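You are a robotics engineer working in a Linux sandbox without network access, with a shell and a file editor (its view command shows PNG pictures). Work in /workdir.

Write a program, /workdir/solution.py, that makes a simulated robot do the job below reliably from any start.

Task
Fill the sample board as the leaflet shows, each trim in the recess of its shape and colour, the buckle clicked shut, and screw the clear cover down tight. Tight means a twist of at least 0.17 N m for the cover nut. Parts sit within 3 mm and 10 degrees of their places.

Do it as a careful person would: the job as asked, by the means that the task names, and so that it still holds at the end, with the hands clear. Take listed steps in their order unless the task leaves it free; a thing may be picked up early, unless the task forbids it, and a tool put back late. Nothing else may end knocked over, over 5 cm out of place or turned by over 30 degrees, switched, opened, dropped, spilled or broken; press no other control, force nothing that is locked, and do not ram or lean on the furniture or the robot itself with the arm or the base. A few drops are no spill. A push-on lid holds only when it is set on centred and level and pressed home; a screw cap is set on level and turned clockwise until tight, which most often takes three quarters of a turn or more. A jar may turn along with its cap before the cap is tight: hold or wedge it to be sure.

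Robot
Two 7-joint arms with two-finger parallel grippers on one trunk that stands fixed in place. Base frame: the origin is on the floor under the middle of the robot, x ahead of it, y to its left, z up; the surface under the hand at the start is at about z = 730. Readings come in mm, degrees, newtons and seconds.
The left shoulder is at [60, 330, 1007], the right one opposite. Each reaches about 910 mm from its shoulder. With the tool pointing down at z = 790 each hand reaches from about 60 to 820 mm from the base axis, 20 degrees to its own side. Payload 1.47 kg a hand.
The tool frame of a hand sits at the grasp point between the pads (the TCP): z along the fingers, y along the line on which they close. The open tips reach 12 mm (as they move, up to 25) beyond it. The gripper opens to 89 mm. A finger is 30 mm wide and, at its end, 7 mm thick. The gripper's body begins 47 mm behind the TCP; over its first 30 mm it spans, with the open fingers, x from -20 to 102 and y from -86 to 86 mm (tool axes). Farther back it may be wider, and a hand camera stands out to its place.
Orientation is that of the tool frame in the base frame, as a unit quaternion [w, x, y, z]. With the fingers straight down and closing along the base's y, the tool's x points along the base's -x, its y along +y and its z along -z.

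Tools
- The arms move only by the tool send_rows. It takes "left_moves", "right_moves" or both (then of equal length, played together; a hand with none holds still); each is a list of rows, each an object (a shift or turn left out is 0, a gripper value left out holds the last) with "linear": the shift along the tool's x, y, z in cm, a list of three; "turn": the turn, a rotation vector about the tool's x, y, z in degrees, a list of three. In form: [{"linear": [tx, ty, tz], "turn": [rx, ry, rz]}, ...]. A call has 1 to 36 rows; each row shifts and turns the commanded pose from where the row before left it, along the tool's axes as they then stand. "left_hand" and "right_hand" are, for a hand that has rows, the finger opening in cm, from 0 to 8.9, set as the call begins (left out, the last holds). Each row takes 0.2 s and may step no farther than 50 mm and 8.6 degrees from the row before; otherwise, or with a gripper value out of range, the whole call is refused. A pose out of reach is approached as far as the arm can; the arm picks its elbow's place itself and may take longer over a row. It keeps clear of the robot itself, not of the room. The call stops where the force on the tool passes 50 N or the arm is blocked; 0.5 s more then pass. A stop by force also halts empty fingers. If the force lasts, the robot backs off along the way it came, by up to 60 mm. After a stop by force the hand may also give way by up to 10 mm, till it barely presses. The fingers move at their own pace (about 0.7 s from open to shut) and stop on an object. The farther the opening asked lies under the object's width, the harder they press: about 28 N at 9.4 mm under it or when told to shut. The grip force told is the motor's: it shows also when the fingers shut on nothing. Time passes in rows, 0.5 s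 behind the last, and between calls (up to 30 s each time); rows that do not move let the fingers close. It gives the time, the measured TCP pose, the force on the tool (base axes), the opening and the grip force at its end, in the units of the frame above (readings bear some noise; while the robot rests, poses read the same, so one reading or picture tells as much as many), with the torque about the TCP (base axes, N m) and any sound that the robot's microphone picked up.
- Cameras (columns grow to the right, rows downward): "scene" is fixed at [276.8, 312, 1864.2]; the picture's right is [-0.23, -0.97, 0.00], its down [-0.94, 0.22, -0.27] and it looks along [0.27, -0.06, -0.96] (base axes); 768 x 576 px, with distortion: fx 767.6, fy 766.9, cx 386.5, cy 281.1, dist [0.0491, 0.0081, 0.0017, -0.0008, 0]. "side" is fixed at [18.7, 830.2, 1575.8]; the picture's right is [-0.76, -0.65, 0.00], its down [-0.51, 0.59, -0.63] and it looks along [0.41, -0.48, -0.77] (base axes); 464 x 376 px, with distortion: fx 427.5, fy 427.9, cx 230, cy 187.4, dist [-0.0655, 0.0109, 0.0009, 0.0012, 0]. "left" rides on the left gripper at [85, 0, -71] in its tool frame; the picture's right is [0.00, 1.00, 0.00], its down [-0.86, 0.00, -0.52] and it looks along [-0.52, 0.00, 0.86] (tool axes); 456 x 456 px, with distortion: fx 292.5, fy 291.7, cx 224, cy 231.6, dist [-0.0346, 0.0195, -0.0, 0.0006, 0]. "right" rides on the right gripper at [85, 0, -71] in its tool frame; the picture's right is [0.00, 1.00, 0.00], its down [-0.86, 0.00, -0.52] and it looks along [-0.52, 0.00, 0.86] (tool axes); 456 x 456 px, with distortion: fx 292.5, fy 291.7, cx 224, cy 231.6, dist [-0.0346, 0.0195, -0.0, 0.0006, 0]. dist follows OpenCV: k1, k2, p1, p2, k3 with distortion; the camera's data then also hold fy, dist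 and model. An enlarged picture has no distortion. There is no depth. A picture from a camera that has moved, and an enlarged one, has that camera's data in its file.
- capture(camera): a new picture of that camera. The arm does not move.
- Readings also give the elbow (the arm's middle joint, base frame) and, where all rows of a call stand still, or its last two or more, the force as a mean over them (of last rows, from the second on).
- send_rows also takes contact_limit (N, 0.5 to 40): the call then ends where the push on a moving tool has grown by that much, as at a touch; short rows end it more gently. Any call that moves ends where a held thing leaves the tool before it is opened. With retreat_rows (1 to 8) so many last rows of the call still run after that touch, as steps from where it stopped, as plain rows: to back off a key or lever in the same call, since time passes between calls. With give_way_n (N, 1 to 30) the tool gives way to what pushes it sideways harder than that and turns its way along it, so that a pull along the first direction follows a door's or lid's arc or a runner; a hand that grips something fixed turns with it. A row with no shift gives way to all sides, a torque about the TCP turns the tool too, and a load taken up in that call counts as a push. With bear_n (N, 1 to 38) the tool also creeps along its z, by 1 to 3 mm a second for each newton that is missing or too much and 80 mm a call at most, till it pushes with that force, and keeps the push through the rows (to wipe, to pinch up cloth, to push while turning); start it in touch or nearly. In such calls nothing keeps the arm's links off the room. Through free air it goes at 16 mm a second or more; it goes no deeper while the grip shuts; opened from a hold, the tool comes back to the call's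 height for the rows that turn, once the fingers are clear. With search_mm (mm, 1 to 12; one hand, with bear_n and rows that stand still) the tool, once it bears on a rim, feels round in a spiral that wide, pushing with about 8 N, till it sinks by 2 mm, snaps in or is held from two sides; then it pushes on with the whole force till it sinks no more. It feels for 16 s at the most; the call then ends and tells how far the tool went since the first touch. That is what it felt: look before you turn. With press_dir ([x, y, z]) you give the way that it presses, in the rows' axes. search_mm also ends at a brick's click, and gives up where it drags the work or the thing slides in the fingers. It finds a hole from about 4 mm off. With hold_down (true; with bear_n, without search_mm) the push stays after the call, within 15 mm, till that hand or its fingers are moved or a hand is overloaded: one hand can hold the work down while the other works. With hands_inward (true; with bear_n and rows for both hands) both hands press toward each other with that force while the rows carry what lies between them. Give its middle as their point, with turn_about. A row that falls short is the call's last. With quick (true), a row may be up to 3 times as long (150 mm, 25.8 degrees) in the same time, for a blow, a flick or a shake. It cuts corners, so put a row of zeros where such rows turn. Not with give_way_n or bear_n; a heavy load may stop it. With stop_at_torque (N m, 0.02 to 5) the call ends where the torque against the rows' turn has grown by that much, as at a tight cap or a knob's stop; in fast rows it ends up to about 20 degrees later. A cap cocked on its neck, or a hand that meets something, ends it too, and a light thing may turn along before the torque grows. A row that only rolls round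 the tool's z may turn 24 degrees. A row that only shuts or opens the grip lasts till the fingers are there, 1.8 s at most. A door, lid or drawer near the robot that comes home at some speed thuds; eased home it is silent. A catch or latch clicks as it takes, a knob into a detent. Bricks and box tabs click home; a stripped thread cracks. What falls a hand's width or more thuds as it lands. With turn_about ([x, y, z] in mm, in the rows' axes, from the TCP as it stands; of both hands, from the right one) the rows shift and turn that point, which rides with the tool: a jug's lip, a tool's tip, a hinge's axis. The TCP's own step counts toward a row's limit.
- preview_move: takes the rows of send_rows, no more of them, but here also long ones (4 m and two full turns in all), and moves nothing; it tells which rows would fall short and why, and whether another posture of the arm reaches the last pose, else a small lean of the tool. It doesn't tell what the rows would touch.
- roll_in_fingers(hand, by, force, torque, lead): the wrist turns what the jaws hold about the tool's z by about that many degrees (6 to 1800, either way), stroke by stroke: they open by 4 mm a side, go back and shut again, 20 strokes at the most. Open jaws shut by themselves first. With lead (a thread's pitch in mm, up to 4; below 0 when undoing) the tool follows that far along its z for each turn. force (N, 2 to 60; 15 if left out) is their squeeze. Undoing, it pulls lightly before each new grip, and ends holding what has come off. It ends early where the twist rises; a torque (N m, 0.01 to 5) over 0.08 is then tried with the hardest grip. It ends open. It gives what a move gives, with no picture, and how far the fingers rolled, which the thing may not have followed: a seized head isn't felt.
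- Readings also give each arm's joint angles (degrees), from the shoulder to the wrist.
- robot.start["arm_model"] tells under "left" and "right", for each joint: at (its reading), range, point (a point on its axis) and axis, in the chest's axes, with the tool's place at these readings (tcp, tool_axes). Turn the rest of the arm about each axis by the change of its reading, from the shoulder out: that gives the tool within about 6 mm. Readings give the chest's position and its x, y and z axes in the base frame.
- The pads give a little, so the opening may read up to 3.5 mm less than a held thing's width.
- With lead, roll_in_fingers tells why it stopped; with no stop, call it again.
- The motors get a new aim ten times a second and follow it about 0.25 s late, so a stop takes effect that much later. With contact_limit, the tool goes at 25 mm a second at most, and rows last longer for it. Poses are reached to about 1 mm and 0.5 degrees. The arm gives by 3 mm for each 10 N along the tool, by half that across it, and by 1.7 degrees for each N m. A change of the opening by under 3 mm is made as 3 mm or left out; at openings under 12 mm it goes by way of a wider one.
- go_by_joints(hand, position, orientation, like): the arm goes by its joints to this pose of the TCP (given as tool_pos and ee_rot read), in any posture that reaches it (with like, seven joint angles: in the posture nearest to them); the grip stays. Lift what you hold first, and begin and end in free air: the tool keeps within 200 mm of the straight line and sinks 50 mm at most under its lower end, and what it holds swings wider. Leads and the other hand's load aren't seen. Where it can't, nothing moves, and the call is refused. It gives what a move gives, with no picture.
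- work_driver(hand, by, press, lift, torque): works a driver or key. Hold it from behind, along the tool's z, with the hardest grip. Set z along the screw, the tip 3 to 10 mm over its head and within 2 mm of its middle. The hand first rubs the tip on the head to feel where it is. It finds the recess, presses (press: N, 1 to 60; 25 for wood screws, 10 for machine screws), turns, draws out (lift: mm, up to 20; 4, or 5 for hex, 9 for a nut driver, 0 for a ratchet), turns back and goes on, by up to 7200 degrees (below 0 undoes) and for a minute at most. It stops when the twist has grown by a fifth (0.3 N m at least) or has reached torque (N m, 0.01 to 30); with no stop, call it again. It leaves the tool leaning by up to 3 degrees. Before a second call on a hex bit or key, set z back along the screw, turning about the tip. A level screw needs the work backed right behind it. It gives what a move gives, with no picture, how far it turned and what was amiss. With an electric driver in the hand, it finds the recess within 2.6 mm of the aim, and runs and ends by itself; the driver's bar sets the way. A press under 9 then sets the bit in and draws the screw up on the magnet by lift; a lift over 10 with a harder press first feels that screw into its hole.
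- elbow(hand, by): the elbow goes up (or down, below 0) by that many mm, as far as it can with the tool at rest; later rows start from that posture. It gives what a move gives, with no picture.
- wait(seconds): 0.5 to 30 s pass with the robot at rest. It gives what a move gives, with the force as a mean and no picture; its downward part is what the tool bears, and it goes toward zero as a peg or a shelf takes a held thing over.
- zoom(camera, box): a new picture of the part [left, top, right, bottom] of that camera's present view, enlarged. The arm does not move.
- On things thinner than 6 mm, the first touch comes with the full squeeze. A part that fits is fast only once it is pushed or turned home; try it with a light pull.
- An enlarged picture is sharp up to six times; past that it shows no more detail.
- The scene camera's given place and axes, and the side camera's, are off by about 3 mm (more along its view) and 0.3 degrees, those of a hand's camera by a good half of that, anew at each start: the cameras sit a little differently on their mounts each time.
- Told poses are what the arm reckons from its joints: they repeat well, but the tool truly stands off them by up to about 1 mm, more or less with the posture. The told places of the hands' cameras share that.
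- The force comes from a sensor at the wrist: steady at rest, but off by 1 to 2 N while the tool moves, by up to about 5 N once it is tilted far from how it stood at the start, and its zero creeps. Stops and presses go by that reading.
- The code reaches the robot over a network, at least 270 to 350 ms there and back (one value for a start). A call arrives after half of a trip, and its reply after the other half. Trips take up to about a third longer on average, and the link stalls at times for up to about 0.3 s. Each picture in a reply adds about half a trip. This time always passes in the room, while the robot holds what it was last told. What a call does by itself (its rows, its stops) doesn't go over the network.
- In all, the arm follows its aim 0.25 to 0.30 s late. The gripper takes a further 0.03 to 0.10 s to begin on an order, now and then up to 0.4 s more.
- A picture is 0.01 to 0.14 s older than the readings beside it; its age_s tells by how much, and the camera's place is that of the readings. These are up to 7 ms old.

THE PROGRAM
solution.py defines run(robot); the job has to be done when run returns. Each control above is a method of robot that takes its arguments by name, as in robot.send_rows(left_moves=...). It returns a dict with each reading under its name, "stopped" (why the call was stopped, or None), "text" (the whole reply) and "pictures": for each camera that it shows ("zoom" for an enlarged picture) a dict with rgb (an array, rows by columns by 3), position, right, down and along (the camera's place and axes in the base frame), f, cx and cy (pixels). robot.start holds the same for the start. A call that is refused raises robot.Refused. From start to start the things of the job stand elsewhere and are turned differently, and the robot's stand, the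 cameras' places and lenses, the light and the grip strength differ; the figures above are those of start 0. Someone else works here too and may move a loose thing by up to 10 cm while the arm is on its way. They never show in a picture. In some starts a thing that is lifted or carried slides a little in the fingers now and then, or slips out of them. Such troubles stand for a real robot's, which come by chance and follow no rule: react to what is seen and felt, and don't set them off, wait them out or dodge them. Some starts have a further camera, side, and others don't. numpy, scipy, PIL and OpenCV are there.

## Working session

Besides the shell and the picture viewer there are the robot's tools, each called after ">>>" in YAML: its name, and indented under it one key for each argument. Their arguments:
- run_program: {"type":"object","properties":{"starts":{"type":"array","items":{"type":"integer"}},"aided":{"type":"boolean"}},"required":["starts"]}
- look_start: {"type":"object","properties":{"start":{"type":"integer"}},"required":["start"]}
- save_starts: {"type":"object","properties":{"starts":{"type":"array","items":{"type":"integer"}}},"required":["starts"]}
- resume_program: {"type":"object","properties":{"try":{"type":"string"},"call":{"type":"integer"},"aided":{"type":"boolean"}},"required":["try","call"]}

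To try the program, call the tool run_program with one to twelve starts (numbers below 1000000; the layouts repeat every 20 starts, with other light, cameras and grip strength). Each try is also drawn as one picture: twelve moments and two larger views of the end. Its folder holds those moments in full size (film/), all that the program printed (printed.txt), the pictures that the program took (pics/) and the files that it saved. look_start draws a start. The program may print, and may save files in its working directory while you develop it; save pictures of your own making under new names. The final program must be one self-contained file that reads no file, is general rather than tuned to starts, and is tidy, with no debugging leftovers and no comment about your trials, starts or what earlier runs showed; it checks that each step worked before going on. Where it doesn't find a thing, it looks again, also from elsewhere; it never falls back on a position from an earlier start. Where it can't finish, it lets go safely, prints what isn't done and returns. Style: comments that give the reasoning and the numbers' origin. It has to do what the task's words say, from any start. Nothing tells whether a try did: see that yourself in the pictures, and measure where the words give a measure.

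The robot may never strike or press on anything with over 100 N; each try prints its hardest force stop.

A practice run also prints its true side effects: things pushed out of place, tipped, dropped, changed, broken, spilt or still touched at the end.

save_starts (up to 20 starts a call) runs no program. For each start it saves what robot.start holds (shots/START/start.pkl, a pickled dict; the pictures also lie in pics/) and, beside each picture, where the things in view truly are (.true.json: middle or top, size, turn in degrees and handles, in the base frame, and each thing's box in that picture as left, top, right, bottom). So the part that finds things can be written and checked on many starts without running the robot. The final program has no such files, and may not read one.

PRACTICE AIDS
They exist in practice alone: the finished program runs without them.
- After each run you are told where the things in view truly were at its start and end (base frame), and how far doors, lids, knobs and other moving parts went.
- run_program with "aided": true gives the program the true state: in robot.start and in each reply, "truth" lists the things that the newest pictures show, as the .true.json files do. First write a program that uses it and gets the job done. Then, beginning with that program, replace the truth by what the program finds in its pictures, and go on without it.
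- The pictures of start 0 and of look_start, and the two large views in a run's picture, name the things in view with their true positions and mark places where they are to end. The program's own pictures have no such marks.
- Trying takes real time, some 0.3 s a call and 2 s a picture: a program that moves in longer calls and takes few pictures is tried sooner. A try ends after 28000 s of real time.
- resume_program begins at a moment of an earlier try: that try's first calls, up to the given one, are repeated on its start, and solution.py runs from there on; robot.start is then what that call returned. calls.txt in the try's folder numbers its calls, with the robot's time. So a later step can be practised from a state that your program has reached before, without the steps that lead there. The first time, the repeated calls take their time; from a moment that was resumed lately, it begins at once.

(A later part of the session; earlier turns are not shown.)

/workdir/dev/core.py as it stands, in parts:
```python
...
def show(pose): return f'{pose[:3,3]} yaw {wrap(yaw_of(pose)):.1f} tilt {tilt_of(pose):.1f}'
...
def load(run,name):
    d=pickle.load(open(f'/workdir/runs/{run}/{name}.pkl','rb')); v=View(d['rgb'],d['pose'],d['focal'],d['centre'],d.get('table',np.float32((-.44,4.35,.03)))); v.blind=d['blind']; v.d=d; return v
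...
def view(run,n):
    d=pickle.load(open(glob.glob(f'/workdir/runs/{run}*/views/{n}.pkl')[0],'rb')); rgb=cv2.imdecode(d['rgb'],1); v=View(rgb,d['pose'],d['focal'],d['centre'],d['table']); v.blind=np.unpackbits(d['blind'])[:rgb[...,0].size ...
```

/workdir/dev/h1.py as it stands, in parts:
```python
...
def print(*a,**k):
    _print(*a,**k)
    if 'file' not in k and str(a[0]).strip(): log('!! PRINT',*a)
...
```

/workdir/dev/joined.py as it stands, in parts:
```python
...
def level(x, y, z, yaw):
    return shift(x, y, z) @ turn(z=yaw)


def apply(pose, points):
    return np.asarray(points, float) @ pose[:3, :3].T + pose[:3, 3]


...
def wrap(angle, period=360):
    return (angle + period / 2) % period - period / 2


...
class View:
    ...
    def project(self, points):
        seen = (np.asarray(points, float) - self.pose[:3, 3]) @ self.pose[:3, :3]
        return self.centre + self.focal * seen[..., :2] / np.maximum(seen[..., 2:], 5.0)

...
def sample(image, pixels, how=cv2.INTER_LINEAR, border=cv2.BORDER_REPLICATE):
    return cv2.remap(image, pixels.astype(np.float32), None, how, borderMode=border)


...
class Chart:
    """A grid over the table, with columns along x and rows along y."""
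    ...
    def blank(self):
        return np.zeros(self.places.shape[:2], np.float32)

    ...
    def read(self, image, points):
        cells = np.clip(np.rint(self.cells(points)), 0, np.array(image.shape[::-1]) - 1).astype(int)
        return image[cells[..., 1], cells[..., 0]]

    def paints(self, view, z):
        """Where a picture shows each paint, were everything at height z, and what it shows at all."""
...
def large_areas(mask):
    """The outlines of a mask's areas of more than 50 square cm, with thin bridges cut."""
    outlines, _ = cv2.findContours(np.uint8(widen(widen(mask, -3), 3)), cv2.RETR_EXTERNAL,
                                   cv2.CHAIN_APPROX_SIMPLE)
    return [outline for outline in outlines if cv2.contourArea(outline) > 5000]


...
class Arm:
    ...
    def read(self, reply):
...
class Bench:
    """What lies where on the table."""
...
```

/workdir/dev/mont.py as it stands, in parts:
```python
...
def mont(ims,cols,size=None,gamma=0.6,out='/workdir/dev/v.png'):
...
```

```bash
cd /workdir && cat src/g_job.py
```

```text
# ---------------------------------------------------------------- the job

TRIES = 8           # setbacks after which a thing is given up
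TIGHT = 0.19        # N m: the 0.17 that is asked, and 0.02 for the sensor's noise
NUT_GRIP = 6 + tip_reach(NUT.widths[0])     # the TCP over a nut's foot, with the tips on its knurl


def sits_home(shape, off):
    """Whether a trim is down in its recess.  On the rim, one side at least lies 3 mm too high."""
    return (norm(off[:2, 3]) < 2 and abs(wrap(yaw_of(off), 180 if shape.round else 360)) < 6
            and apply(off, shape.points * (1, 1, 0))[:, 2].max() < 1.5 and tilt_of(off) < 6)


def fit_in_recess(views, shape, seat):
    freedom = (3, 3, 2, 6, 6, 0 if shape.round else 6)
    return best_of(refine(views, shape, shift(z=z) @ seat, freedom, 1.5, edges=proud_edges) for z in (0, 2))


class Job(Handler):
    """The leaflet's steps.  Each one checks its own result and raises Setback if it is wanting."""

    def __init__(self, robot):
        super().__init__(robot)
        bench = self.bench
        self.troubles = (Setback, robot.Refused)
        # For each thing, its step and what has to be done before it.
        self.steps = {trim: (self.seat_trim, []) for trim in bench.trims}
        self.steps[bench.plug] = self.shut_buckle, [bench.socket]
        self.steps[bench.cover] = self.lay_cover, bench.trims + [bench.plug]
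        self.steps.update({nut: (self.screw_down, [bench.cover]) for nut in bench.nuts})

    def next_thing(self):
        for thing, (_, before) in self.steps.items():
            if not thing.done and thing.setbacks < TRIES and all(other.done for other in before):
                return thing
        return None

    def work(self):
        upset = True
        while thing := self.next_thing():
            try:
                if not self.ready:
                    self.get_ready()
                if upset or thing.pose is None:
                    self.empty_hands()
                    self.survey(thing)
                self.steps[thing][0](thing)
                thing.done, upset = True, False
            except self.troubles as trouble:
                print(f"Setback with the {thing.name}: {trouble}.")
                thing.setbacks, upset = thing.setbacks + 1, True

    def finish(self):
        for tidy_up in (self.empty_hands, self.stand_back):
            with suppress(*self.troubles):
                tidy_up()
        undone = [thing.name for thing in self.steps if not thing.done]
        print(f"Not done: {', '.join(undone)}." if undone else "The board is filled and its cover is tight.")

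    # ---- trims

    def is_seated(self, trim, tool=None):
        """Look closely at a trim that is in its recess or on it."""
        arm, bench = self.fitter, self.bench
        trim.pose = bench.board @ trim.seat
        views = self.two_views(arm, arm.over(trim.pose, 30) if tool is None else tool, trim.middle, 60,
                               60 if tool is None else None, leaving=True)
        self.track_board(views)
        seat = bench.board @ trim.seat
        fit = fit_in_recess(views, trim.shape, seat)
        if fit.support < 0.58:      # an empty recess has under half of its trim's edges
            self.locate(views, trim)
            return False
        trim.pose = cross_hole(views, fit.pose) if trim.shape is TOGGLE else fit.pose
        trim.placed = trim.done = sits_home(trim.shape, inv(seat) @ trim.pose)
        return trim.done

    def bring_over(self, seat, height):
        """Hold a thing over a place on the board and measure both from there, so that errors cancel."""
        arm = self.fitter
        self.travel(arm, shift(z=height) @ arm.bringing(self.bench.board @ seat))
        self.track_board([arm.look(apply(self.bench.board @ seat, (0, 0, 3)), 70)])
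        self.see_hold(arm)

    def seat_trim(self, trim):
        arm, bench = self.fitter, self.bench
        self.uncover()
        if apart(trim.pose, bench.board @ trim.seat) < 3 and self.is_seated(trim):
            return
        allowance = shift()
        for _ in range(4):
            trim.seat = self.fetch(trim, trim.seat)
            self.bring_over(trim.seat, 18)
            # The rim stops it 3 mm up; finger tips that hold it low stop it on the way down.
            tips = inv(arm.hold.pose)[2, 3] - tip_reach(arm.gap)
            slack = np.clip(RECESS_DEPTH - tips / 2, 1.5, 2.4)
            self.ease_in(allowance @ bench.board @ trim.seat, 0.6, slack)
            arm.release()
            if self.is_seated(trim, arm.aim):
                return
            # Next time, aim a little away from the side on which it has caught.
            allowance = shift(*np.clip((bench.board @ trim.seat - trim.pose)[:2, 3] / 3, -0.5, 0.5))
        raise Setback("it does not go into its recess")

    def check_trims(self):
        """Later work may have disturbed a trim: look over them all, and closer where in doubt."""
        bench = self.bench
        views, doubtful = self.measure_board(), []
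        for trim in bench.trims:
            fit = fit_in_recess(views, trim.shape, trim.pose)
            if fit.support < 0.55 or not sits_home(trim.shape, inv(trim.pose) @ fit.pose):
                doubtful.append(trim)
        for trim in doubtful:
            trim.placed = trim.done = False
            self.seat_trim(trim)
        if doubtful:
            self.measure_board()

    # ---- the buckle

    def plug_offset(self):
        """How far the plug's middle stands from the socket's, as measured."""
        arm, socket, plug = self.fitter, self.bench.socket, self.bench.plug
        buckle = socket.pose @ shift(15, 0, 5)
        views = self.two_views(arm, arm.over(buckle, 25, arm.linkage.polar(arm.aim)[3]), buckle[:3, 3], 60, 70, True)
        self.track_board(views)
        found = fit_in_recess(views, SOCKET, socket.pose)
        for view in views:
            hide(view, [apply(found.pose, SOCKET.points)], 0.3)
        fit = best_of(refine(views, PLUG, found.pose @ shift(out) @ PLUG_HOME, (3, 1, 0.3, 0, 0, 3), 1.5,
                             found.pose[:3, :3]) for out in range(0, 32, 2))
        if min(found.support, fit.support) < 0.5:
            plug.lose()
        plug.pose = fit.pose
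        return (inv(found.pose) @ fit.pose)[0, 3]

    def start_plug(self, plug):
        """Lay the plug before the mouth, where the board sets its height, and slide it in."""
        arm, bench = self.fitter, self.bench
        before = bench.socket.seat @ shift(SOCKET_HALF + PLUG_HALF + 3, 0, RECESS_DEPTH)
        self.fetch(plug, before)
        self.bring_over(before, 18)
        self.lower(arm, bench.board @ before, above=12)
        arm.release()
        # The edges of the half-shut fingers push its head; the prongs start to bend 2.5 mm from home.
        behind = bench.board @ before @ shift(PLUG_HALF + 15.5 + 4, 0, 2.5 + tip_reach(14))
        tool = self.squarely(behind, (0, 180))
        self.travel(arm, shift(z=12) @ tool, 14)
        if not arm.move(tool, pace=4, contact_limit=4):
            raise Setback("the fingers met something behind the plug")
        arm.move(shift(*-behind[:3, 0] * (4 + apart(before, plug.seat) - 2.5)) @ tool, pace=3, contact_limit=3)
        plug.pose, plug.placed = bench.board @ plug.seat, True

    def squarely(self, pose, yaws):
        """The hand straight down at a pose, at the one of two yaws that is easiest on the wrist."""
        return min((pose @ turn(z=yaw) @ DOWN for yaw in yaws),
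                   key=lambda tool: abs(self.fitter.linkage.polar(tool)[3] - 180))

    def shut_buckle(self, plug):
        """A push would slide the light board away, so the jaws squeeze the buckle end to end."""
        arm, socket = self.fitter, self.bench.socket
        if not plug.placed:
            self.start_plug(plug)
        length = self.plug_offset() + SOCKET_HALF + PLUG_HALF
        shut = PLUG_HOME[0, 3] + SOCKET_HALF + PLUG_HALF
        if length > WIDE_OPEN - 6:
            plug.placed = False
            raise Setback("it did not enter the socket")

        def astride(gap):
            """The finger at the socket's tail stays in place as the gap shrinks."""
            return self.squarely(socket.pose @ shift(gap / 2 - SOCKET_HALF, 0, RECESS_DEPTH + 2 + tip_reach(gap)),
                                 (90, -90))

        self.travel(arm, shift(z=20) @ astride(length), length + 8)
        if not arm.move(astride(length), pace=3, contact_limit=5):
            raise Setback("the fingers met something beside the buckle")
        arm.sounds = ""
        for gap in np.arange(length, shut, -3):
            arm.move(astride(gap), gap=gap)
        arm.move(astride(shut), gap=shut - SQUEEZE)
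        arm.send([arm.aim] * 3)
        arm.grip(length + 8)
        # Unless they catch, the prongs push the plug out again by 1 to 2.5 mm.
        if self.plug_offset() > PLUG_HOME[0, 3] + (1.0 if "snap" in arm.sounds else 0.35):
            raise Setback("the buckle did not click")
        self.is_seated(socket)

    # ---- the cover

    def measure_cover(self):
        cover = self.bench.cover
        views = self.wide_views(cover.pose, 160)
        fit = plainer(*(refine_around(views, COVER, cover.pose, 10, freedom, 3.0)
                        for freedom in ((9, 9, 9, 0, 0, 5), ANY_WAY)))
        if fit.support < 0.5:
            cover.lose()
        cover.pose = fit.pose

    def carry_cover(self, goal):
        """Bring the cover 20 mm over a pose, or over its half turn, which looks the same; gives which."""
        arm, cover, width = self.fitter, self.bench.cover, KNOB.widths[0]
        self.measure_cover()
        # With the hand along the cover, its camera sees three sides of the frame.
        grasp = shift(z=KNOB.free + tip_reach(width)) @ DOWN
        ways = [(cover.pose @ turn(z=first), goal @ turn(z=last))
                for first, last in itertools.product((0, 180), repeat=2)]
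        ways = [way for way in ways if all(arm.reaches(pose @ grasp) for pose in way)]
        if not ways:
            raise Setback("the hand cannot get at the cover's knob")

        def swing(way):
            heading, _, _, roll = (arm.linkage.polar(way[1] @ grasp) - arm.linkage.polar(way[0] @ grasp))[:4]
            return abs(heading + roll)

        cover.pose, goal = min(ways, key=swing)
        self.take(Carry(arm, cover, cover.pose @ grasp, width, width + 16, goal))
        self.travel(arm, shift(z=20) @ arm.bringing(goal))
        return goal

    def uncover(self):
        """A cover that has slipped onto the board goes back while there is work under it."""
        bench, arm = self.bench, self.fitter
        if bench.cover_came_from is not None and bench.covered():
            self.lower(arm, self.carry_cover(bench.cover_came_from))
            arm.release()

    def lay_cover(self, cover):
        arm, bench = self.fitter, self.bench
        if not bench.covered():
            bench.cover_came_from = cover.pose
        self.check_trims()
        seat = inv(bench.board) @ self.carry_cover(bench.board @ cover.seat)
        # The studs' chamfers catch the holes from 1.9 mm off, which a turn of 0.65 degrees uses up.
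        nudges = [turn(z=spin) for spin in (0, 0.5, -0.5, 0, 1, -1)] + [shift(*xy) for xy in arc(1.5, 0, 270, step=90)]
        for nudge in nudges:
            fit = refine([self.see_hold(arm)], BOARD, bench.board, (3, 3, 0.3, 0, 0, 1))
            goal = (fit.pose if fit.support > 0.6 else bench.board) @ seat
            if self.lower(arm, goal @ nudge, above=STUD.height + 3) < 3:
                break
            arm.move(shift(z=20) @ arm.bringing(goal), pace=8)
        else:
            raise Setback("its holes do not find the studs")
        arm.release()
        self.measure_cover()
        off = inv(goal) @ cover.pose
        if norm(off[:2, 3]) > 4 or off[2, 3] > 3.5 or tilt_of(off) > 1.2:
            raise Setback("it does not lie on the posts")
        cover.placed = True

    # ---- the nuts

    def set_on_stud(self, nut):
        arm, bench = self.fitter, self.bench
        seat = self.fetch(nut, nut.seat)
        stud = bench.board @ seat @ shift(z=-COVER_THICK)
        self.travel(arm, arm.bringing(stud @ shift(z=STUD.height + 22)))
        fit = refine_around([arm.look(apply(stud, STUD.middle), 20)], STUD, stud, 4, (3, 3, 0.3, 0, 0, 0), 1.0)
        if fit.support < 0.45:
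            raise Setback("its stud is not where it was")
        self.see_hold(arm)
        if not self.ease_in(fit.pose @ shift(z=THREAD_START), step=1.0, slack=3, above=8, push=6):
            raise Setback("it does not go over its stud")
        arm.rise(-3, pace=1, contact_limit=6)
        arm.release()
        nut.placed = True

    def free_rolls(self, nut):
        """The longest range of the wrist's roll over a nut in which the hand meets nothing."""
        arm, heights = self.fitter, widen(self.bench.heights(nut), 5)

        def is_free(roll):
            hand = apply(arm.over(nut.pose, NUT_GRIP, roll), hand_points(32))
            return self.bench.headroom(heights, hand) > 0

        runs = [list(rolls) for free, rolls in itertools.groupby(range(335, 34, -10), is_free) if free]
        if max(map(len, runs), default=0) < 9:
            raise Setback("there is no room to turn it")
        return max(runs, key=len)

    def grip_nut(self, nut, roll):
        """Wind the open hand back, measure the nut and grip it on its axis.

        Gives the twist that the mere grip puts on it.
        """
        arm, views = self.fitter, []
        for stop in (roll - 70, roll):
            arm.roll(arm.linkage.polar(arm.aim)[3] - stop)
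            views.append(arm.look(nut.middle, 22))
        fit = best_of(refine(views, NUT, shift(z=z) @ level(*nut.pose[:3, 3], 0), (3, 3, 3, 0, 0, 0))
                      for z in (0, -2, 2, 4))
        if fit.support < 0.5:
            nut.lose()
        nut.pose = fit.pose
        arm.move(arm.over(nut.pose, NUT_GRIP, roll))
        at_rest = arm.moment[2]
        arm.grip(NUT.widths[0] - SQUEEZE)
        return arm.moment[2] - at_rest

    def turn_nut(self, angle, pace, torque):
        """Turn the gripped nut and let go; True if the twist rose by that torque on the way."""
        arm = self.fitter
        resisted = not arm.roll(angle, pace, stop_at_torque=float(torque)) and "torque" in arm.stopped
        arm.grip(32)
        return resisted

    def screw_down(self, nut):
        arm = self.fitter
        if not nut.placed:
            self.set_on_stud(nut)
        first, *_, last = self.free_rolls(nut)
        around = arm.over(nut.pose, NUT_GRIP, np.clip(arm.linkage.polar(arm.aim)[3], last, first))
        if apart(arm.aim, around) > 10 or abs(wrap(yaw_of(arm.aim) - yaw_of(around))) > 10:
            self.travel(arm, shift(z=20) @ around, 32)
        if not arm.move(around, pace=4, gap=32, contact_limit=5):
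            raise Setback("the fingers met something beside it")
        seat = self.bench.board @ nut.seat
        # From the thread's start it is 5.5 turns down to the cover.
        for _ in range(10 * 360 // (first - last)):
            self.grip_nut(nut, first)
            height = nut.pose[2, 3] - seat[2, 3]
            if height > 4:
                arm.rise(-1.2)      # about 4 N, for the thread to take
            # Running free, it takes under 0.04 N m.
            if not self.turn_nut(first - last, 20, 0.08):
                continue
            if height > 2.5:
                print(f"The {nut.name} binds too early; turning it back.")
                self.grip_nut(nut, last + 70)
                self.turn_nut(last + 70 - first, 20, 0.3)
                continue
            # The pads slip on the knurl near 0.26 N m, which keeps the thread from harm.
            self.grip_nut(nut, first)
            self.turn_nut(80, 4, 0.3)
            if self.turn_nut(60, 2, max(TIGHT - self.grip_nut(nut, first), 0.05)):
                return
        raise Setback("it does not come tight")


def run(robot):
    job = Job(robot)
    try:
        job.work()
    finally:
        job.finish()
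```

```bash
cd /workdir && cat dev/h1.py dev/build.sh dev/ev.sh dev/lg.sh dev/core.py dev/sub.py
```

```text
# ---- dev harness
import pickle, time, os, traceback, sys, functools
np.set_printoptions(precision=2,suppress=True,linewidth=200)
class H: spent={}; f=None; t0=time.time(); n=0; truth={}; clock=0; depth=0; calls=0; job=None
def log(*a):
    if H.f is None: H.f=open('log.txt','w')
    print(f'{H.calls:4d} {H.clock:5.0f}'+' '*H.depth,*a,file=H.f,flush=True)
def show(pose): return 'None' if pose is None else f'{pose[:3,3]} yaw {wrap(yaw_of(pose)):.1f} tilt {tilt_of(pose):.1f}'
def vs_truth(thing,pose):
    if not H.truth or thing.shape in (NUT,PLUG,COVER): return ''
    m=apply(pose,thing.shape.middle); t=min(H.truth,key=lambda t:norm(np.array(t['centre'])-(0,0,730)-m))
    return f"truth err {m-t['centre']+(0,0,730)} {wrap(yaw_of(pose)-t['yaw']+(90 if thing.shape is SOCKET else 0),180):.0f} tilt {t['tilt']}"
class Spy:
    def __init__(s,robot): s.r=robot; s.start=robot.start; s.Refused=robot.Refused
    def __getattr__(s,k):
        def call(**kw):
            t=time.time()
            try: r=getattr(s.r,k)(**kw)
            except s.Refused as e: log('!! REFUSED',k,e); raise
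            H.spent[k]=H.spent.get(k,0)+time.time()-t; H.last=r; H.calls+=1; H.clock=r.get('clock',H.clock)
            if k=='zoom' and r.get('truth'): H.truth=r['truth'] if isinstance(r['truth'],list) else r['truth']['things']
            for l in r['text'].splitlines():
                if 'heard' in l: log('!!',l)
            known=('clock','left_','right_','left joints','right joints','chest','heard','stopped','picture')
            odd=[l for l in r['text'].splitlines() if l.strip() and not l.startswith(known)]
            if odd and k=='send_rows' and not r.get('stopped'): log('!! text',odd)
            if r.get('stopped') and not ('contact_limit' in kw or 'stop_at_torque' in kw) or 'left the' in str(r.get('stopped')): log('!! stopped',k,r['stopped'])
            return r
        return call
def hook(cls,name,after=None,before=None):
    f=getattr(cls,name)
    def g(*a,**k):
        b=before(*a,**k) if before else None
        try: r=f(*a,**k)
        except Setback as e:
            if not hasattr(e,"logged"):
                e.logged=1; log('!! SETBACK in',name,e,sups())
                if name=='pass_over': log('!! goal',show(a[2]),'at',show(a[1].pose),a[1].joints)
            raise
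        if after: after(r,b,*a,**k)
        return r
    setattr(cls,name,g)
def keepview(v,b,s,*a,**k):
    H.n+=1; v.n=H.n; os.makedirs('views',exist_ok=True)
    pickle.dump(dict(rgb=cv2.imencode('.png',v.rgb)[1],pose=v.pose,focal=v.focal,centre=v.centre,blind=np.packbits(v.blind),table=v.table,tool=getattr(s,'pose',None),gap=getattr(s,'gap',None),held=s.hold.pose if getattr(s,'hold',None) else None,board=H.job.bench.board,poses={t.name:t.pose for t in H.job.bench.known()}),open(f'views/{H.n}.pkl','wb'))
_best_of=best_of; H.sup=[]
def best_of(fits):
    f=_best_of(fits); fr=sys._getframe(1).f_code.co_name
    if fr not in ('likeliest','<listcomp>'): H.sup.append(round(float(f.support),2))
    return f
def sups(): s,H.sup=H.sup,[]; return f'sup {s[-4:]} view {H.n}'
_print=print
def print(*a,**k):
    _print(*a,**k)
    if 'file' not in k and str(a[0]).strip(): log('!! PRINT',*a)
hook(Arm,'look',keepview); hook(Camera,'overview',lambda v,b,s,n: keepview(v,b,s) if n==3 else None)
hook(Arm,'calibrate',lambda r,b,s: log('cal',s.side,round(r,2),s.camera.error[:3,3]))
hook(Arm,'raise_elbow',lambda r,b,s: log('elbow',b.round(),'->',s.joints.round()) if b is not s.joints and abs(s.joints[2])>30 else None,lambda s:s.joints)
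hook(Arm,'true_up',lambda r,b,s,*a: log('true up',rotation_of(inv(b)@s.camera.error)),lambda s,*a:s.camera.error)
hook(Handler,'__init__',lambda r,b,s,robot: setattr(H,'job',s))
hook(Bench,'recheck',lambda r,b,s,v: log('recheck lost',[t.name for t in b if t.pose is None],'board',s.board is not None),lambda s,v:s.known())
hook(Bench,'survey',lambda r,b,s,v: log('survey',show(s.board),'missing',[p.name for p in s.parts+[s.cover] if p.pose is None],sups()))
hook(Handler,'pass_over')
hook(Arm,'set_out',lambda r,b,s,g: log('set out',s.side,s.linkage.polar(s.pose).round(),s.joints.round()))
hook(Handler,'measure_board',lambda r,b,s: log('board',show(s.bench.board),sups()))
hook(Handler,'track_board',lambda r,b,s,V: log('  track',apply(s.bench.board@inv(b),s.fitter.pose[:3,3])-s.fitter.pose[:3,3],round(yaw_of(s.bench.board)-yaw_of(b),2),sups()),lambda s,*a:s.bench.board)
hook(Handler,'locate',lambda r,b,s,V,t: log(' locate',t.name,show(t.pose),'moved',t.middle-b,vs_truth(t,t.pose),sups()),lambda s,V,t:t.middle)
hook(Handler,'take',lambda r,b,s,c: log(' take',c.thing.name,c.arm.side,'polar',c.arm.linkage.polar(c.tool).round(),'gap',round(c.gap),c.arm.gap,H.last[c.arm.side+'_grip_force'],'N held',c.arm.hold.pose[:3,3],'to',show(c.goal),sups()))
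hook(Handler,'see_hold',lambda r,b,s,arm: log('  hold',(arm.hold.pose-b)[:3,3],rotation_of(arm.hold.pose@inv(b)),vs_truth(arm.hold.thing,arm.carried()),sups()),lambda s,arm:arm.hold.pose)
hook(Handler,'lower',lambda r,b,s,arm,pose,*a,**k: log('  lower',(inv(pose)@arm.carried())[:3,3],round(wrap(yaw_of(arm.carried())-yaw_of(pose)),1),'F',arm.force))
hook(Handler,'empty_hands',lambda r,b,s: log('emptied',b) if b else None,lambda s:[(a.hold.thing.name,a.gap) for a in s.arms if a.hold])
hook(Job,'is_seated',lambda r,b,s,t,*a: log('SEATED' if r else '!! NOT seated',t.name,show(inv(s.bench.board@t.seat)@t.pose),vs_truth(t,t.pose),sups()))
hook(Job,'plug_offset',lambda r,b,s: log('plug offset',round(r,2),'gap before',b,show(inv(s.bench.socket.pose)@s.bench.plug.pose),sups()),lambda s:(H.squeezed if hasattr(H,'squeezed') else None))
hook(Arm,'grip',None,lambda s,g: setattr(H,'squeezed',(s.gap,H.last.get(s.side+'_grip_force'),s.force)))
hook(Job,'start_plug',lambda r,b,s,p: log('pushed',(inv(s.bench.socket.pose)@s.fitter.pose)[:3,3]-(38.3,0,0),s.fitter.force,s.fitter.stopped))
hook(Job,'measure_cover',lambda r,b,s: log('cover',show(s.bench.cover.pose),'rel',show(inv(s.bench.board)@s.bench.cover.pose),sups()))
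hook(Job,'grip_nut',lambda r,b,s,n,roll: log('  nut',n.pose[:3,3]-(s.bench.board@n.seat)[:3,3],roll,'preload',round(r,2),s.fitter.gap,sups()))
hook(Job,'turn_nut',lambda r,b,s,*a: log('  turn',a,r,round(b-s.fitter.linkage.polar(s.fitter.pose)[3]),H.squeezed),lambda s,*a:s.fitter.linkage.polar(s.fitter.pose)[3])
hook(Job,'set_on_stud',lambda r,b,s,n: log('on stud',n.pose[:3,3]-(s.bench.board@n.seat)[:3,3],sups()))
for _n in ('seat_trim','shut_buckle','lay_cover','screw_down','check_trims'): hook(Job,_n,lambda r,b,s,*a,_n=_n: log('DONE',_n,*[t.name for t in a]) if _n!='seat_trim' else None)
_fit_in_recess=fit_in_recess
def fit_in_recess(V,shape,seat):
    f=_fit_in_recess(V,shape,seat)
    if sys._getframe(1).f_code.co_name=='check_trims': log('  check',show(inv(seat)@f.pose),round(f.support,2),sits_home(shape,inv(seat)@f.pose))
    return f
def prepare(job): pass
def run(robot):
    try:
        job=Job(Spy(robot)); prepare(job)
        try: job.work()
        finally: job.finish()
    except Exception: log('!!',traceback.format_exc())
    log('real',round(time.time()-H.t0),{k:round(v) for k,v in H.spent.items()},'cpu',round(time.process_time()))
    _print(' '*3000)
#!/bin/bash
# usage: build.sh [dev harness files...]
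cd /workdir; cat src/*.py "$@" > solution.py; python3 -m py_compile solution.py && wc -l solution.py; rm -rf __pycache__
#!/bin/bash
# usage: ev.sh run [width] : the events of a run
/workdir/dev/lg.sh $1 '!!|real' 400 | grep -vE "PRINT Setback|heard: snap|!! goal|left the tool|!! text" | sed -E 's/truth err.*(sup)/\1/; s/!! //; s/SETBACK //; s/\{.*\}//' | awk '{k=$0; sub(/^ *[0-9]+ [0-9]+/,"",k); sub(/sup .*/,"",k); if(k!=p)print; p=k}' | cut -c1-${2:-150} | head -${3:-90}
#!/bin/bash
# usage: lg.sh run [grep pattern] [width]
for f in /workdir/runs/$1*/log.txt; do echo "== $(basename $(dirname $f))"; grep -E "${2:-.}" $f | sed 's/  */ /g; s/\[ /[/g; s/ \]/]/g; s/np.float64//g; s/array//g' | cut -c1-${3:-190}; done
import glob,sys,pickle,json,time
sys.path.insert(0,'/workdir/dev')
exec(compile(''.join(open(f).read() for f in sorted(glob.glob('/workdir/src/*.py'))),'/workdir/dev/joined.py','exec'))
open('/workdir/dev/joined.py','w').write(''.join(open(f).read() for f in sorted(glob.glob('/workdir/src/*.py'))))
from mont import mont
np.set_printoptions(precision=2,suppress=True,linewidth=200)
def draw(view,items,scale=1,crop=None,edges=None):
    im=(255*(view.rgb/255.)**.6).astype(np.uint8)[:,:,::-1]; o=np.zeros(2)
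    if crop is not None:
        c=view.project(crop[0]); r=int(crop[1]/view.pixel_size(crop[0])); o=np.rint(c)-r
        im=cv2.getRectSubPix(np.ascontiguousarray(im),(2*r+1,2*r+1),tuple(np.rint(c))); scale=crop[2]/(2*r+1)
    im=cv2.resize(im,None,fx=scale,fy=scale,interpolation=cv2.INTER_CUBIC if scale>1 else cv2.INTER_AREA)
    for shape,pose in items:
        p,n=(edges or visible_edges)(view,shape,pose)
        for u in (view.project(apply(pose,p))-o+.5)*scale-.5:
            if abs(u).max()<1e4: cv2.circle(im,tuple(np.rint(u*16).astype(int)),14,(0,0,255),-1,cv2.LINE_AA,4)
    return im
def show(pose): return f'{pose[:3,3]} yaw {wrap(yaw_of(pose)):.1f} tilt {tilt_of(pose):.1f}'
def oldview(run,name):
    pic=list(pickle.load(open(f'/workdir/runs/{run}/{name}.pkl','rb'))['pictures'].values())[0]
    D0=np.load('/workdir/dev/ba.npy')[:6]+np.array([0,.517,-.856,0,0,0])*5.8
    T=shift(*(pic['position']-[0,0,730])); T[:3,:3]=Rotation.from_matrix(np.array([pic['right'],pic['down'],pic['along']]).T).as_matrix()
    return View(pic['rgb'],T@shift(*D0[:3])@turn(*D0[3:]),pic['f'],(pic['cx'],pic['cy']))
def load(run,name):
    d=pickle.load(open(f'/workdir/runs/{run}/{name}.pkl','rb')); v=View(d['rgb'],d['pose'],d['focal'],d['centre'],d.get('table',np.float32((-.44,4.35,.03)))); v.blind=d['blind']; v.d=d; return v
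def blinded(view,im):
    c,_=cv2.findContours(cv2.resize(view.blind.astype(np.uint8),im.shape[1::-1],interpolation=cv2.INTER_NEAREST),cv2.RETR_LIST,cv2.CHAIN_APPROX_SIMPLE)
    return cv2.drawContours(np.ascontiguousarray(im),c,-1,(0,255,255),1)

def view(run,n):
    d=pickle.load(open(glob.glob(f'/workdir/runs/{run}*/views/{n}.pkl')[0],'rb')); rgb=cv2.imdecode(d['rgb'],1); v=View(rgb,d['pose'],d['focal'],d['centre'],d['table']); v.blind=np.unpackbits(d['blind'])[:rgb[...,0].size].reshape(rgb.shape[:2])>0; v.d=d; return v
def sub(path, old, new):
    s=open(path).read(); assert s.count(old)==1,(path,old,s.count(old)); open(path,'w').write(s.replace(old,new))
A,B,C,D,E,F,G=['/workdir/src/'+n+'.py' for n in 'a_geometry b_vision c_finding d_arm e_bench f_handler g_job'.split()]
H='/workdir/dev/h1.py'
```

```bash
cd /workdir; ls runs | tail -30; ls shots | tr '\n' ' '; cat dev/f2.py; cat dev/mont.py; nproc; free -g | head -2; df -h /workdir | tail -1
```

```text
021_start0
022_start0
023_start41
023_start43
023_start46
023_start47
023_start53
023_start55
023_start58
023_start59
024_start40
024_start41
024_start42
024_start43
024_start44
024_start45
024_start46
024_start47
025_start48
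025_start49
025_start50
025_start51
025_start52
025_start53
025_start54
025_start55
025_start56
025_start57
025_start58
025_start59
0 1 10 11 12 13 14 15 16 17 18 19 2 20 21 22 23 24 25 26 27 28 29 3 30 31 32 33 34 35 36 37 38 39 4 5 6 7 8 9 exec(open('/workdir/dev/core.py').read())
ims=[]
for run,n in (('024_start40',61),('024_start42',147)):
    v=view(run,n); v.blind[:]=False; b=Bench()
    for t in b.parts+[b.cover]: t.pose=v.d['poses'].get(t.name)
    b.board=v.d['board']; b.survey(v)
    pts=np.dstack([b.chart.places,b.chart.blank()+10]); im=sample(v.rgb,v.project(pts)); im=(255*(im/255.)**.6).astype(np.uint8)[:,:,::-1].copy()
    c,_=cv2.findContours(np.uint8(b.clutter>0),cv2.RETR_LIST,cv2.CHAIN_APPROX_SIMPLE); cv2.drawContours(im,c,-1,(0,0,255),1)
    for r in b.racks: cv2.polylines(im,[np.int32(b.chart.cells(r))],True,(0,255,255),1)
    P,_=b.chart.paints(v,10); m=im.copy(); m[P['wood']]=(0,200,255); m[P['table']]=(0,120,0)
    ims+=[im[430:1030,60:660],m[430:1030,60:660]]
mont([cv2.resize(i,(400,400),interpolation=cv2.INTER_AREA) for i in ims],4,gamma=1)
import sys, cv2, numpy as np
def mont(ims,cols,size=None,gamma=0.6,out='/workdir/dev/v.png'):
    o=[]
    for im in ims:
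        if isinstance(im,str): im=cv2.imread(im)
        if im.ndim==2: im=cv2.cvtColor(im,cv2.COLOR_GRAY2BGR)
        if size: im=cv2.resize(im,(size,int(size*im.shape[0]/im.shape[1])),interpolation=cv2.INTER_AREA if size<im.shape[1] else cv2.INTER_CUBIC)
        o.append((255*(im/255.)**gamma).astype(np.uint8))
    h=max(i.shape[0] for i in o); w=max(i.shape[1] for i in o)
    rows=-(-len(o)//cols)
    M=np.zeros((rows*h,cols*w,3),np.uint8)
    for k,i in enumerate(o): M[k//cols*h:k//cols*h+i.shape[0],k%cols*w:k%cols*w+i.shape[1]]=i
    cv2.imwrite(out,M)
if __name__=='__main__':
    mont(sys.argv[3:],int(sys.argv[1]),int(sys.argv[2]) or None)
2
               total        used        free      shared  buff/cache   available
Mem:               3           0           3           0           0           3
/dev/vda        252G  7.0G   75G   9% /
```

View /workdir/start0/pics/000_scene.png

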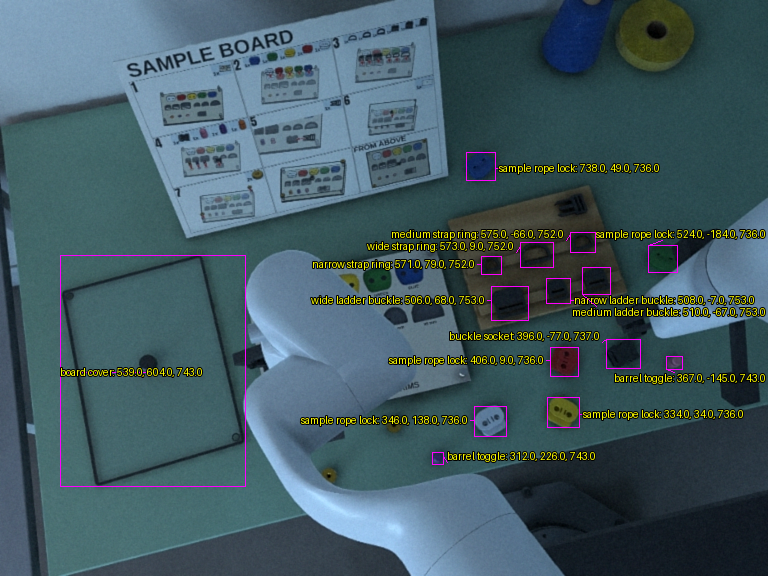

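```bash
cd /workdir && dev/lg.sh 025 'survey' 150 | awk '/==/{print} !/==/{print $1,$NF}' | tr '\n' ' '; echo; python3 -c "
import json
d=json.load(open('shots/0/pics/000_scene.true.json')) if 0 else None
" ; ls shots/0 shots/0/pics; python3 - <<'E'
import json,glob
f=glob.glob('/workdir/shots/0/**/*scene*.true.json',recursive=True)[0]
d=json.load(open(f))
d=d if isinstance(d,list) else d['things']
for t in d: print({k:v for k,v in t.items() if k not in('box',)})
E
```

```text
== 025_start48 15 5 38 8 == 025_start49 15 5 38 8 161 49 516 157 531 158 546 159 561 160 576 161 591 162 606 163 621 164 645 168 685 175 == 025_start50 15 5 38 8 481 116 == 025_start51 15 5 38 8 98 26 293 89 315 93 348 99 380 105 411 111 433 115 442 116 473 122 == 025_start52 15 5 38 8 417 129 == 025_start53 15 5 38 8 79 15 88 16 105 19 114 20 155 27 164 28 173 29 182 30 191 31 200 32 209 33 218 34 227 35 577 145 == 025_start54 15 5 38 8 == 025_start55 15 5 38 8 177 45 543 155 725 196 == 025_start56 15 5 38 8 85 19 147 37 175 41 192 44 201 45 210 46 227 49 236 50 242 51 247 52 252 53 257 54 262 55 270 56 275 57 280 58 285 59 290 60 301 61 310 62 319 63 538 129 564 134 590 139 616 144 642 149 668 154 694 159 720 164 == 025_start57 15 5 38 8 218 59 == 025_start58 15 5 38 8 96 25 == 025_start59 15 5 38 8 385 122 
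shots/0:
pics
start.pkl

shots/0/pics:
000_left.json
000_left.png
000_left.true.json
000_right.json
000_right.png
000_right.true.json
000_scene.json
000_scene.png
000_scene.true.json
000_side.json
000_side.png
000_side.true.json
{'name': 'sample rope lock', 'centre': [346.0, 138.0, 736.0], 'size': [42.0, 37.0, 11.0], 'yaw': -75.0, 'tilt': 0, 'foot_top_z': [730.0, 741.0]}
{'name': 'sample rope lock', 'centre': [406.0, 9.0, 736.0], 'size': [42.0, 37.0, 11.0], 'yaw': 149.0, 'tilt': 0, 'foot_top_z': [730.0, 741.0]}
{'name': 'sample rope lock', 'centre': [334.0, 34.0, 736.0], 'size': [42.0, 37.0, 11.0], 'yaw': -130.0, 'tilt': 0, 'foot_top_z': [730.0, 741.0]}
{'name': 'sample rope lock', 'centre': [524.0, -184.0, 736.0], 'size': [42.0, 37.0, 11.0], 'yaw': 56.0, 'tilt': 0, 'foot_top_z': [730.0, 741.0]}
{'name': 'sample rope lock', 'centre': [738.0, 49.0, 736.0], 'size': [42.0, 37.0, 11.0], 'yaw': 119.0, 'tilt': 0, 'foot_top_z': [730.0, 741.0]}
{'name': 'narrow ladder buckle', 'centre': [508.0, -7.0, 753.0], 'size': [28.0, 33.0, 8.0], 'yaw': -88.0, 'tilt': 0, 'foot_top_z': [749.0, 757.0]}
{'name': 'medium ladder buckle', 'centre': [510.0, -67.0, 753.0], 'size': [33.0, 36.0, 8.0], 'yaw': -88.0, 'tilt': 0, 'foot_top_z': [749.0, 757.0]}
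{'name': 'wide ladder buckle', 'centre': [506.0, 68.0, 753.0], 'size': [46.0, 43.0, 8.0], 'yaw': -88.0, 'tilt': 0, 'foot_top_z': [749.0, 757.0]}
{'name': 'narrow strap ring', 'centre': [571.0, 79.0, 752.0], 'size': [29.0, 24.0, 6.0], 'yaw': -88.0, 'tilt': 0, 'foot_top_z': [749.0, 755.0]}
{'name': 'medium strap ring', 'centre': [575.0, -66.0, 752.0], 'size': [34.0, 27.0, 6.0], 'yaw': -88.0, 'tilt': 0, 'foot_top_z': [749.0, 755.0]}
{'name': 'wide strap ring', 'centre': [573.0, 9.0, 752.0], 'size': [47.0, 34.0, 6.0], 'yaw': -88.0, 'tilt': 0, 'foot_top_z': [749.0, 755.0]}
{'name': 'barrel toggle', 'centre': [443.0, -93.0, 743.0], 'size': [15.0, 15.0, 26.0], 'yaw': -92.0, 'tilt': 0, 'foot_top_z': [730.0, 756.0]}
{'name': 'barrel toggle', 'centre': [312.0, 226.0, 743.0], 'size': [15.0, 15.0, 26.0], 'yaw': 136.0, 'tilt': 0, 'foot_top_z': [730.0, 756.0]}
{'name': 'barrel toggle', 'centre': [367.0, -145.0, 743.0], 'size': [15.0, 15.0, 26.0], 'yaw': 98.0, 'tilt': 0, 'foot_top_z': [730.0, 756.0]}
{'name': 'buckle socket', 'centre': [396.0, -77.0, 737.0], 'size': [32.0, 14.0, 40.0], 'yaw': 11.0, 'tilt': 90, 'foot_top_z': [730.0, 744.0]}
{'name': 'board cover', 'centre': [539.0, 604.0, 743.0], 'size': [296.0, 214.0, 25.0], 'yaw': 3.0, 'tilt': 0, 'foot_top_z': [730.0, 755.0]}
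```

```bash
cd /workdir && cat > dev/g1.py <<'E'
exec(open('/workdir/dev/core.py').read())
ims=[]
for run,n in (('025_start49',157),('025_start55',196),('025_start53',145),('025_start56',129),('025_start52',129),('025_start59',122)):
    v=view(run,n); v.blind[:]=False; b=Bench()
    P,_=b.chart.paints(v,12)
    o=large_areas(P['wood'])
    r=cv2.minAreaRect(np.float32(b.chart.low+o[0][:,0])); (cx,cy),(w,h),a=r
    if w<h: w,h,a=h,w,a+90
    a=wrap(a+90,180)-90
    print(run,len(o),np.array([cx,cy,w,h,a]),show(v.d['board']), show(inv(v.d['board'])@level(cx,cy,0,a)))
    c=Chart(0,(135,110),0.5); pts=apply(level(cx,cy,0,a),np.dstack([c.places,c.blank()+15]))
    im=sample(v.rgb,v.project(pts))[::-1,:,::-1].copy()
    ims.append(im)
mont(ims,3,gamma=0.6)
E
python3 dev/g1.py
```

```text
025_start49 1 [461.11 -33.19 230.14 181.45 -90.35] [414.67 250.94   0.59] yaw -89.7 tilt 0.0 [284.35  45.06  -0.59] yaw -0.6 tilt 0.0
025_start55 2 [496.5 845.  170.  133.  -90. ] [515.49 199.47   1.12] yaw -90.2 tilt 0.0 [-645.46  -21.38   -1.12] yaw 0.2 tilt 0.0
025_start53 1 [523.13  10.64 231.64 183.31 -85.16] [464.94 301.11   0.68] yaw -89.8 tilt 0.0 [290.69  57.11  -0.68] yaw 4.6 tilt 0.0
025_start56 3 [ 547.  870.  130.  120. -180.] [565.35 250.17   0.65] yaw -89.8 tilt 0.0 [-619.89  -16.47   -0.65] yaw -90.2 tilt 0.0
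025_start52 1 [547.85 -85.08 230.29 179.66 -94.32] [514.35 200.83  -0.39] yaw -89.8 tilt 0.0 [286.06  32.29   0.39] yaw -4.6 tilt 0.0
025_start59 2 [ 444.  871.  132.  118. -180.] [464.97 249.89   0.79] yaw -90.1 tilt 0.0 [-621.07  -22.08   -0.79] yaw -89.9 tilt 0.0
```

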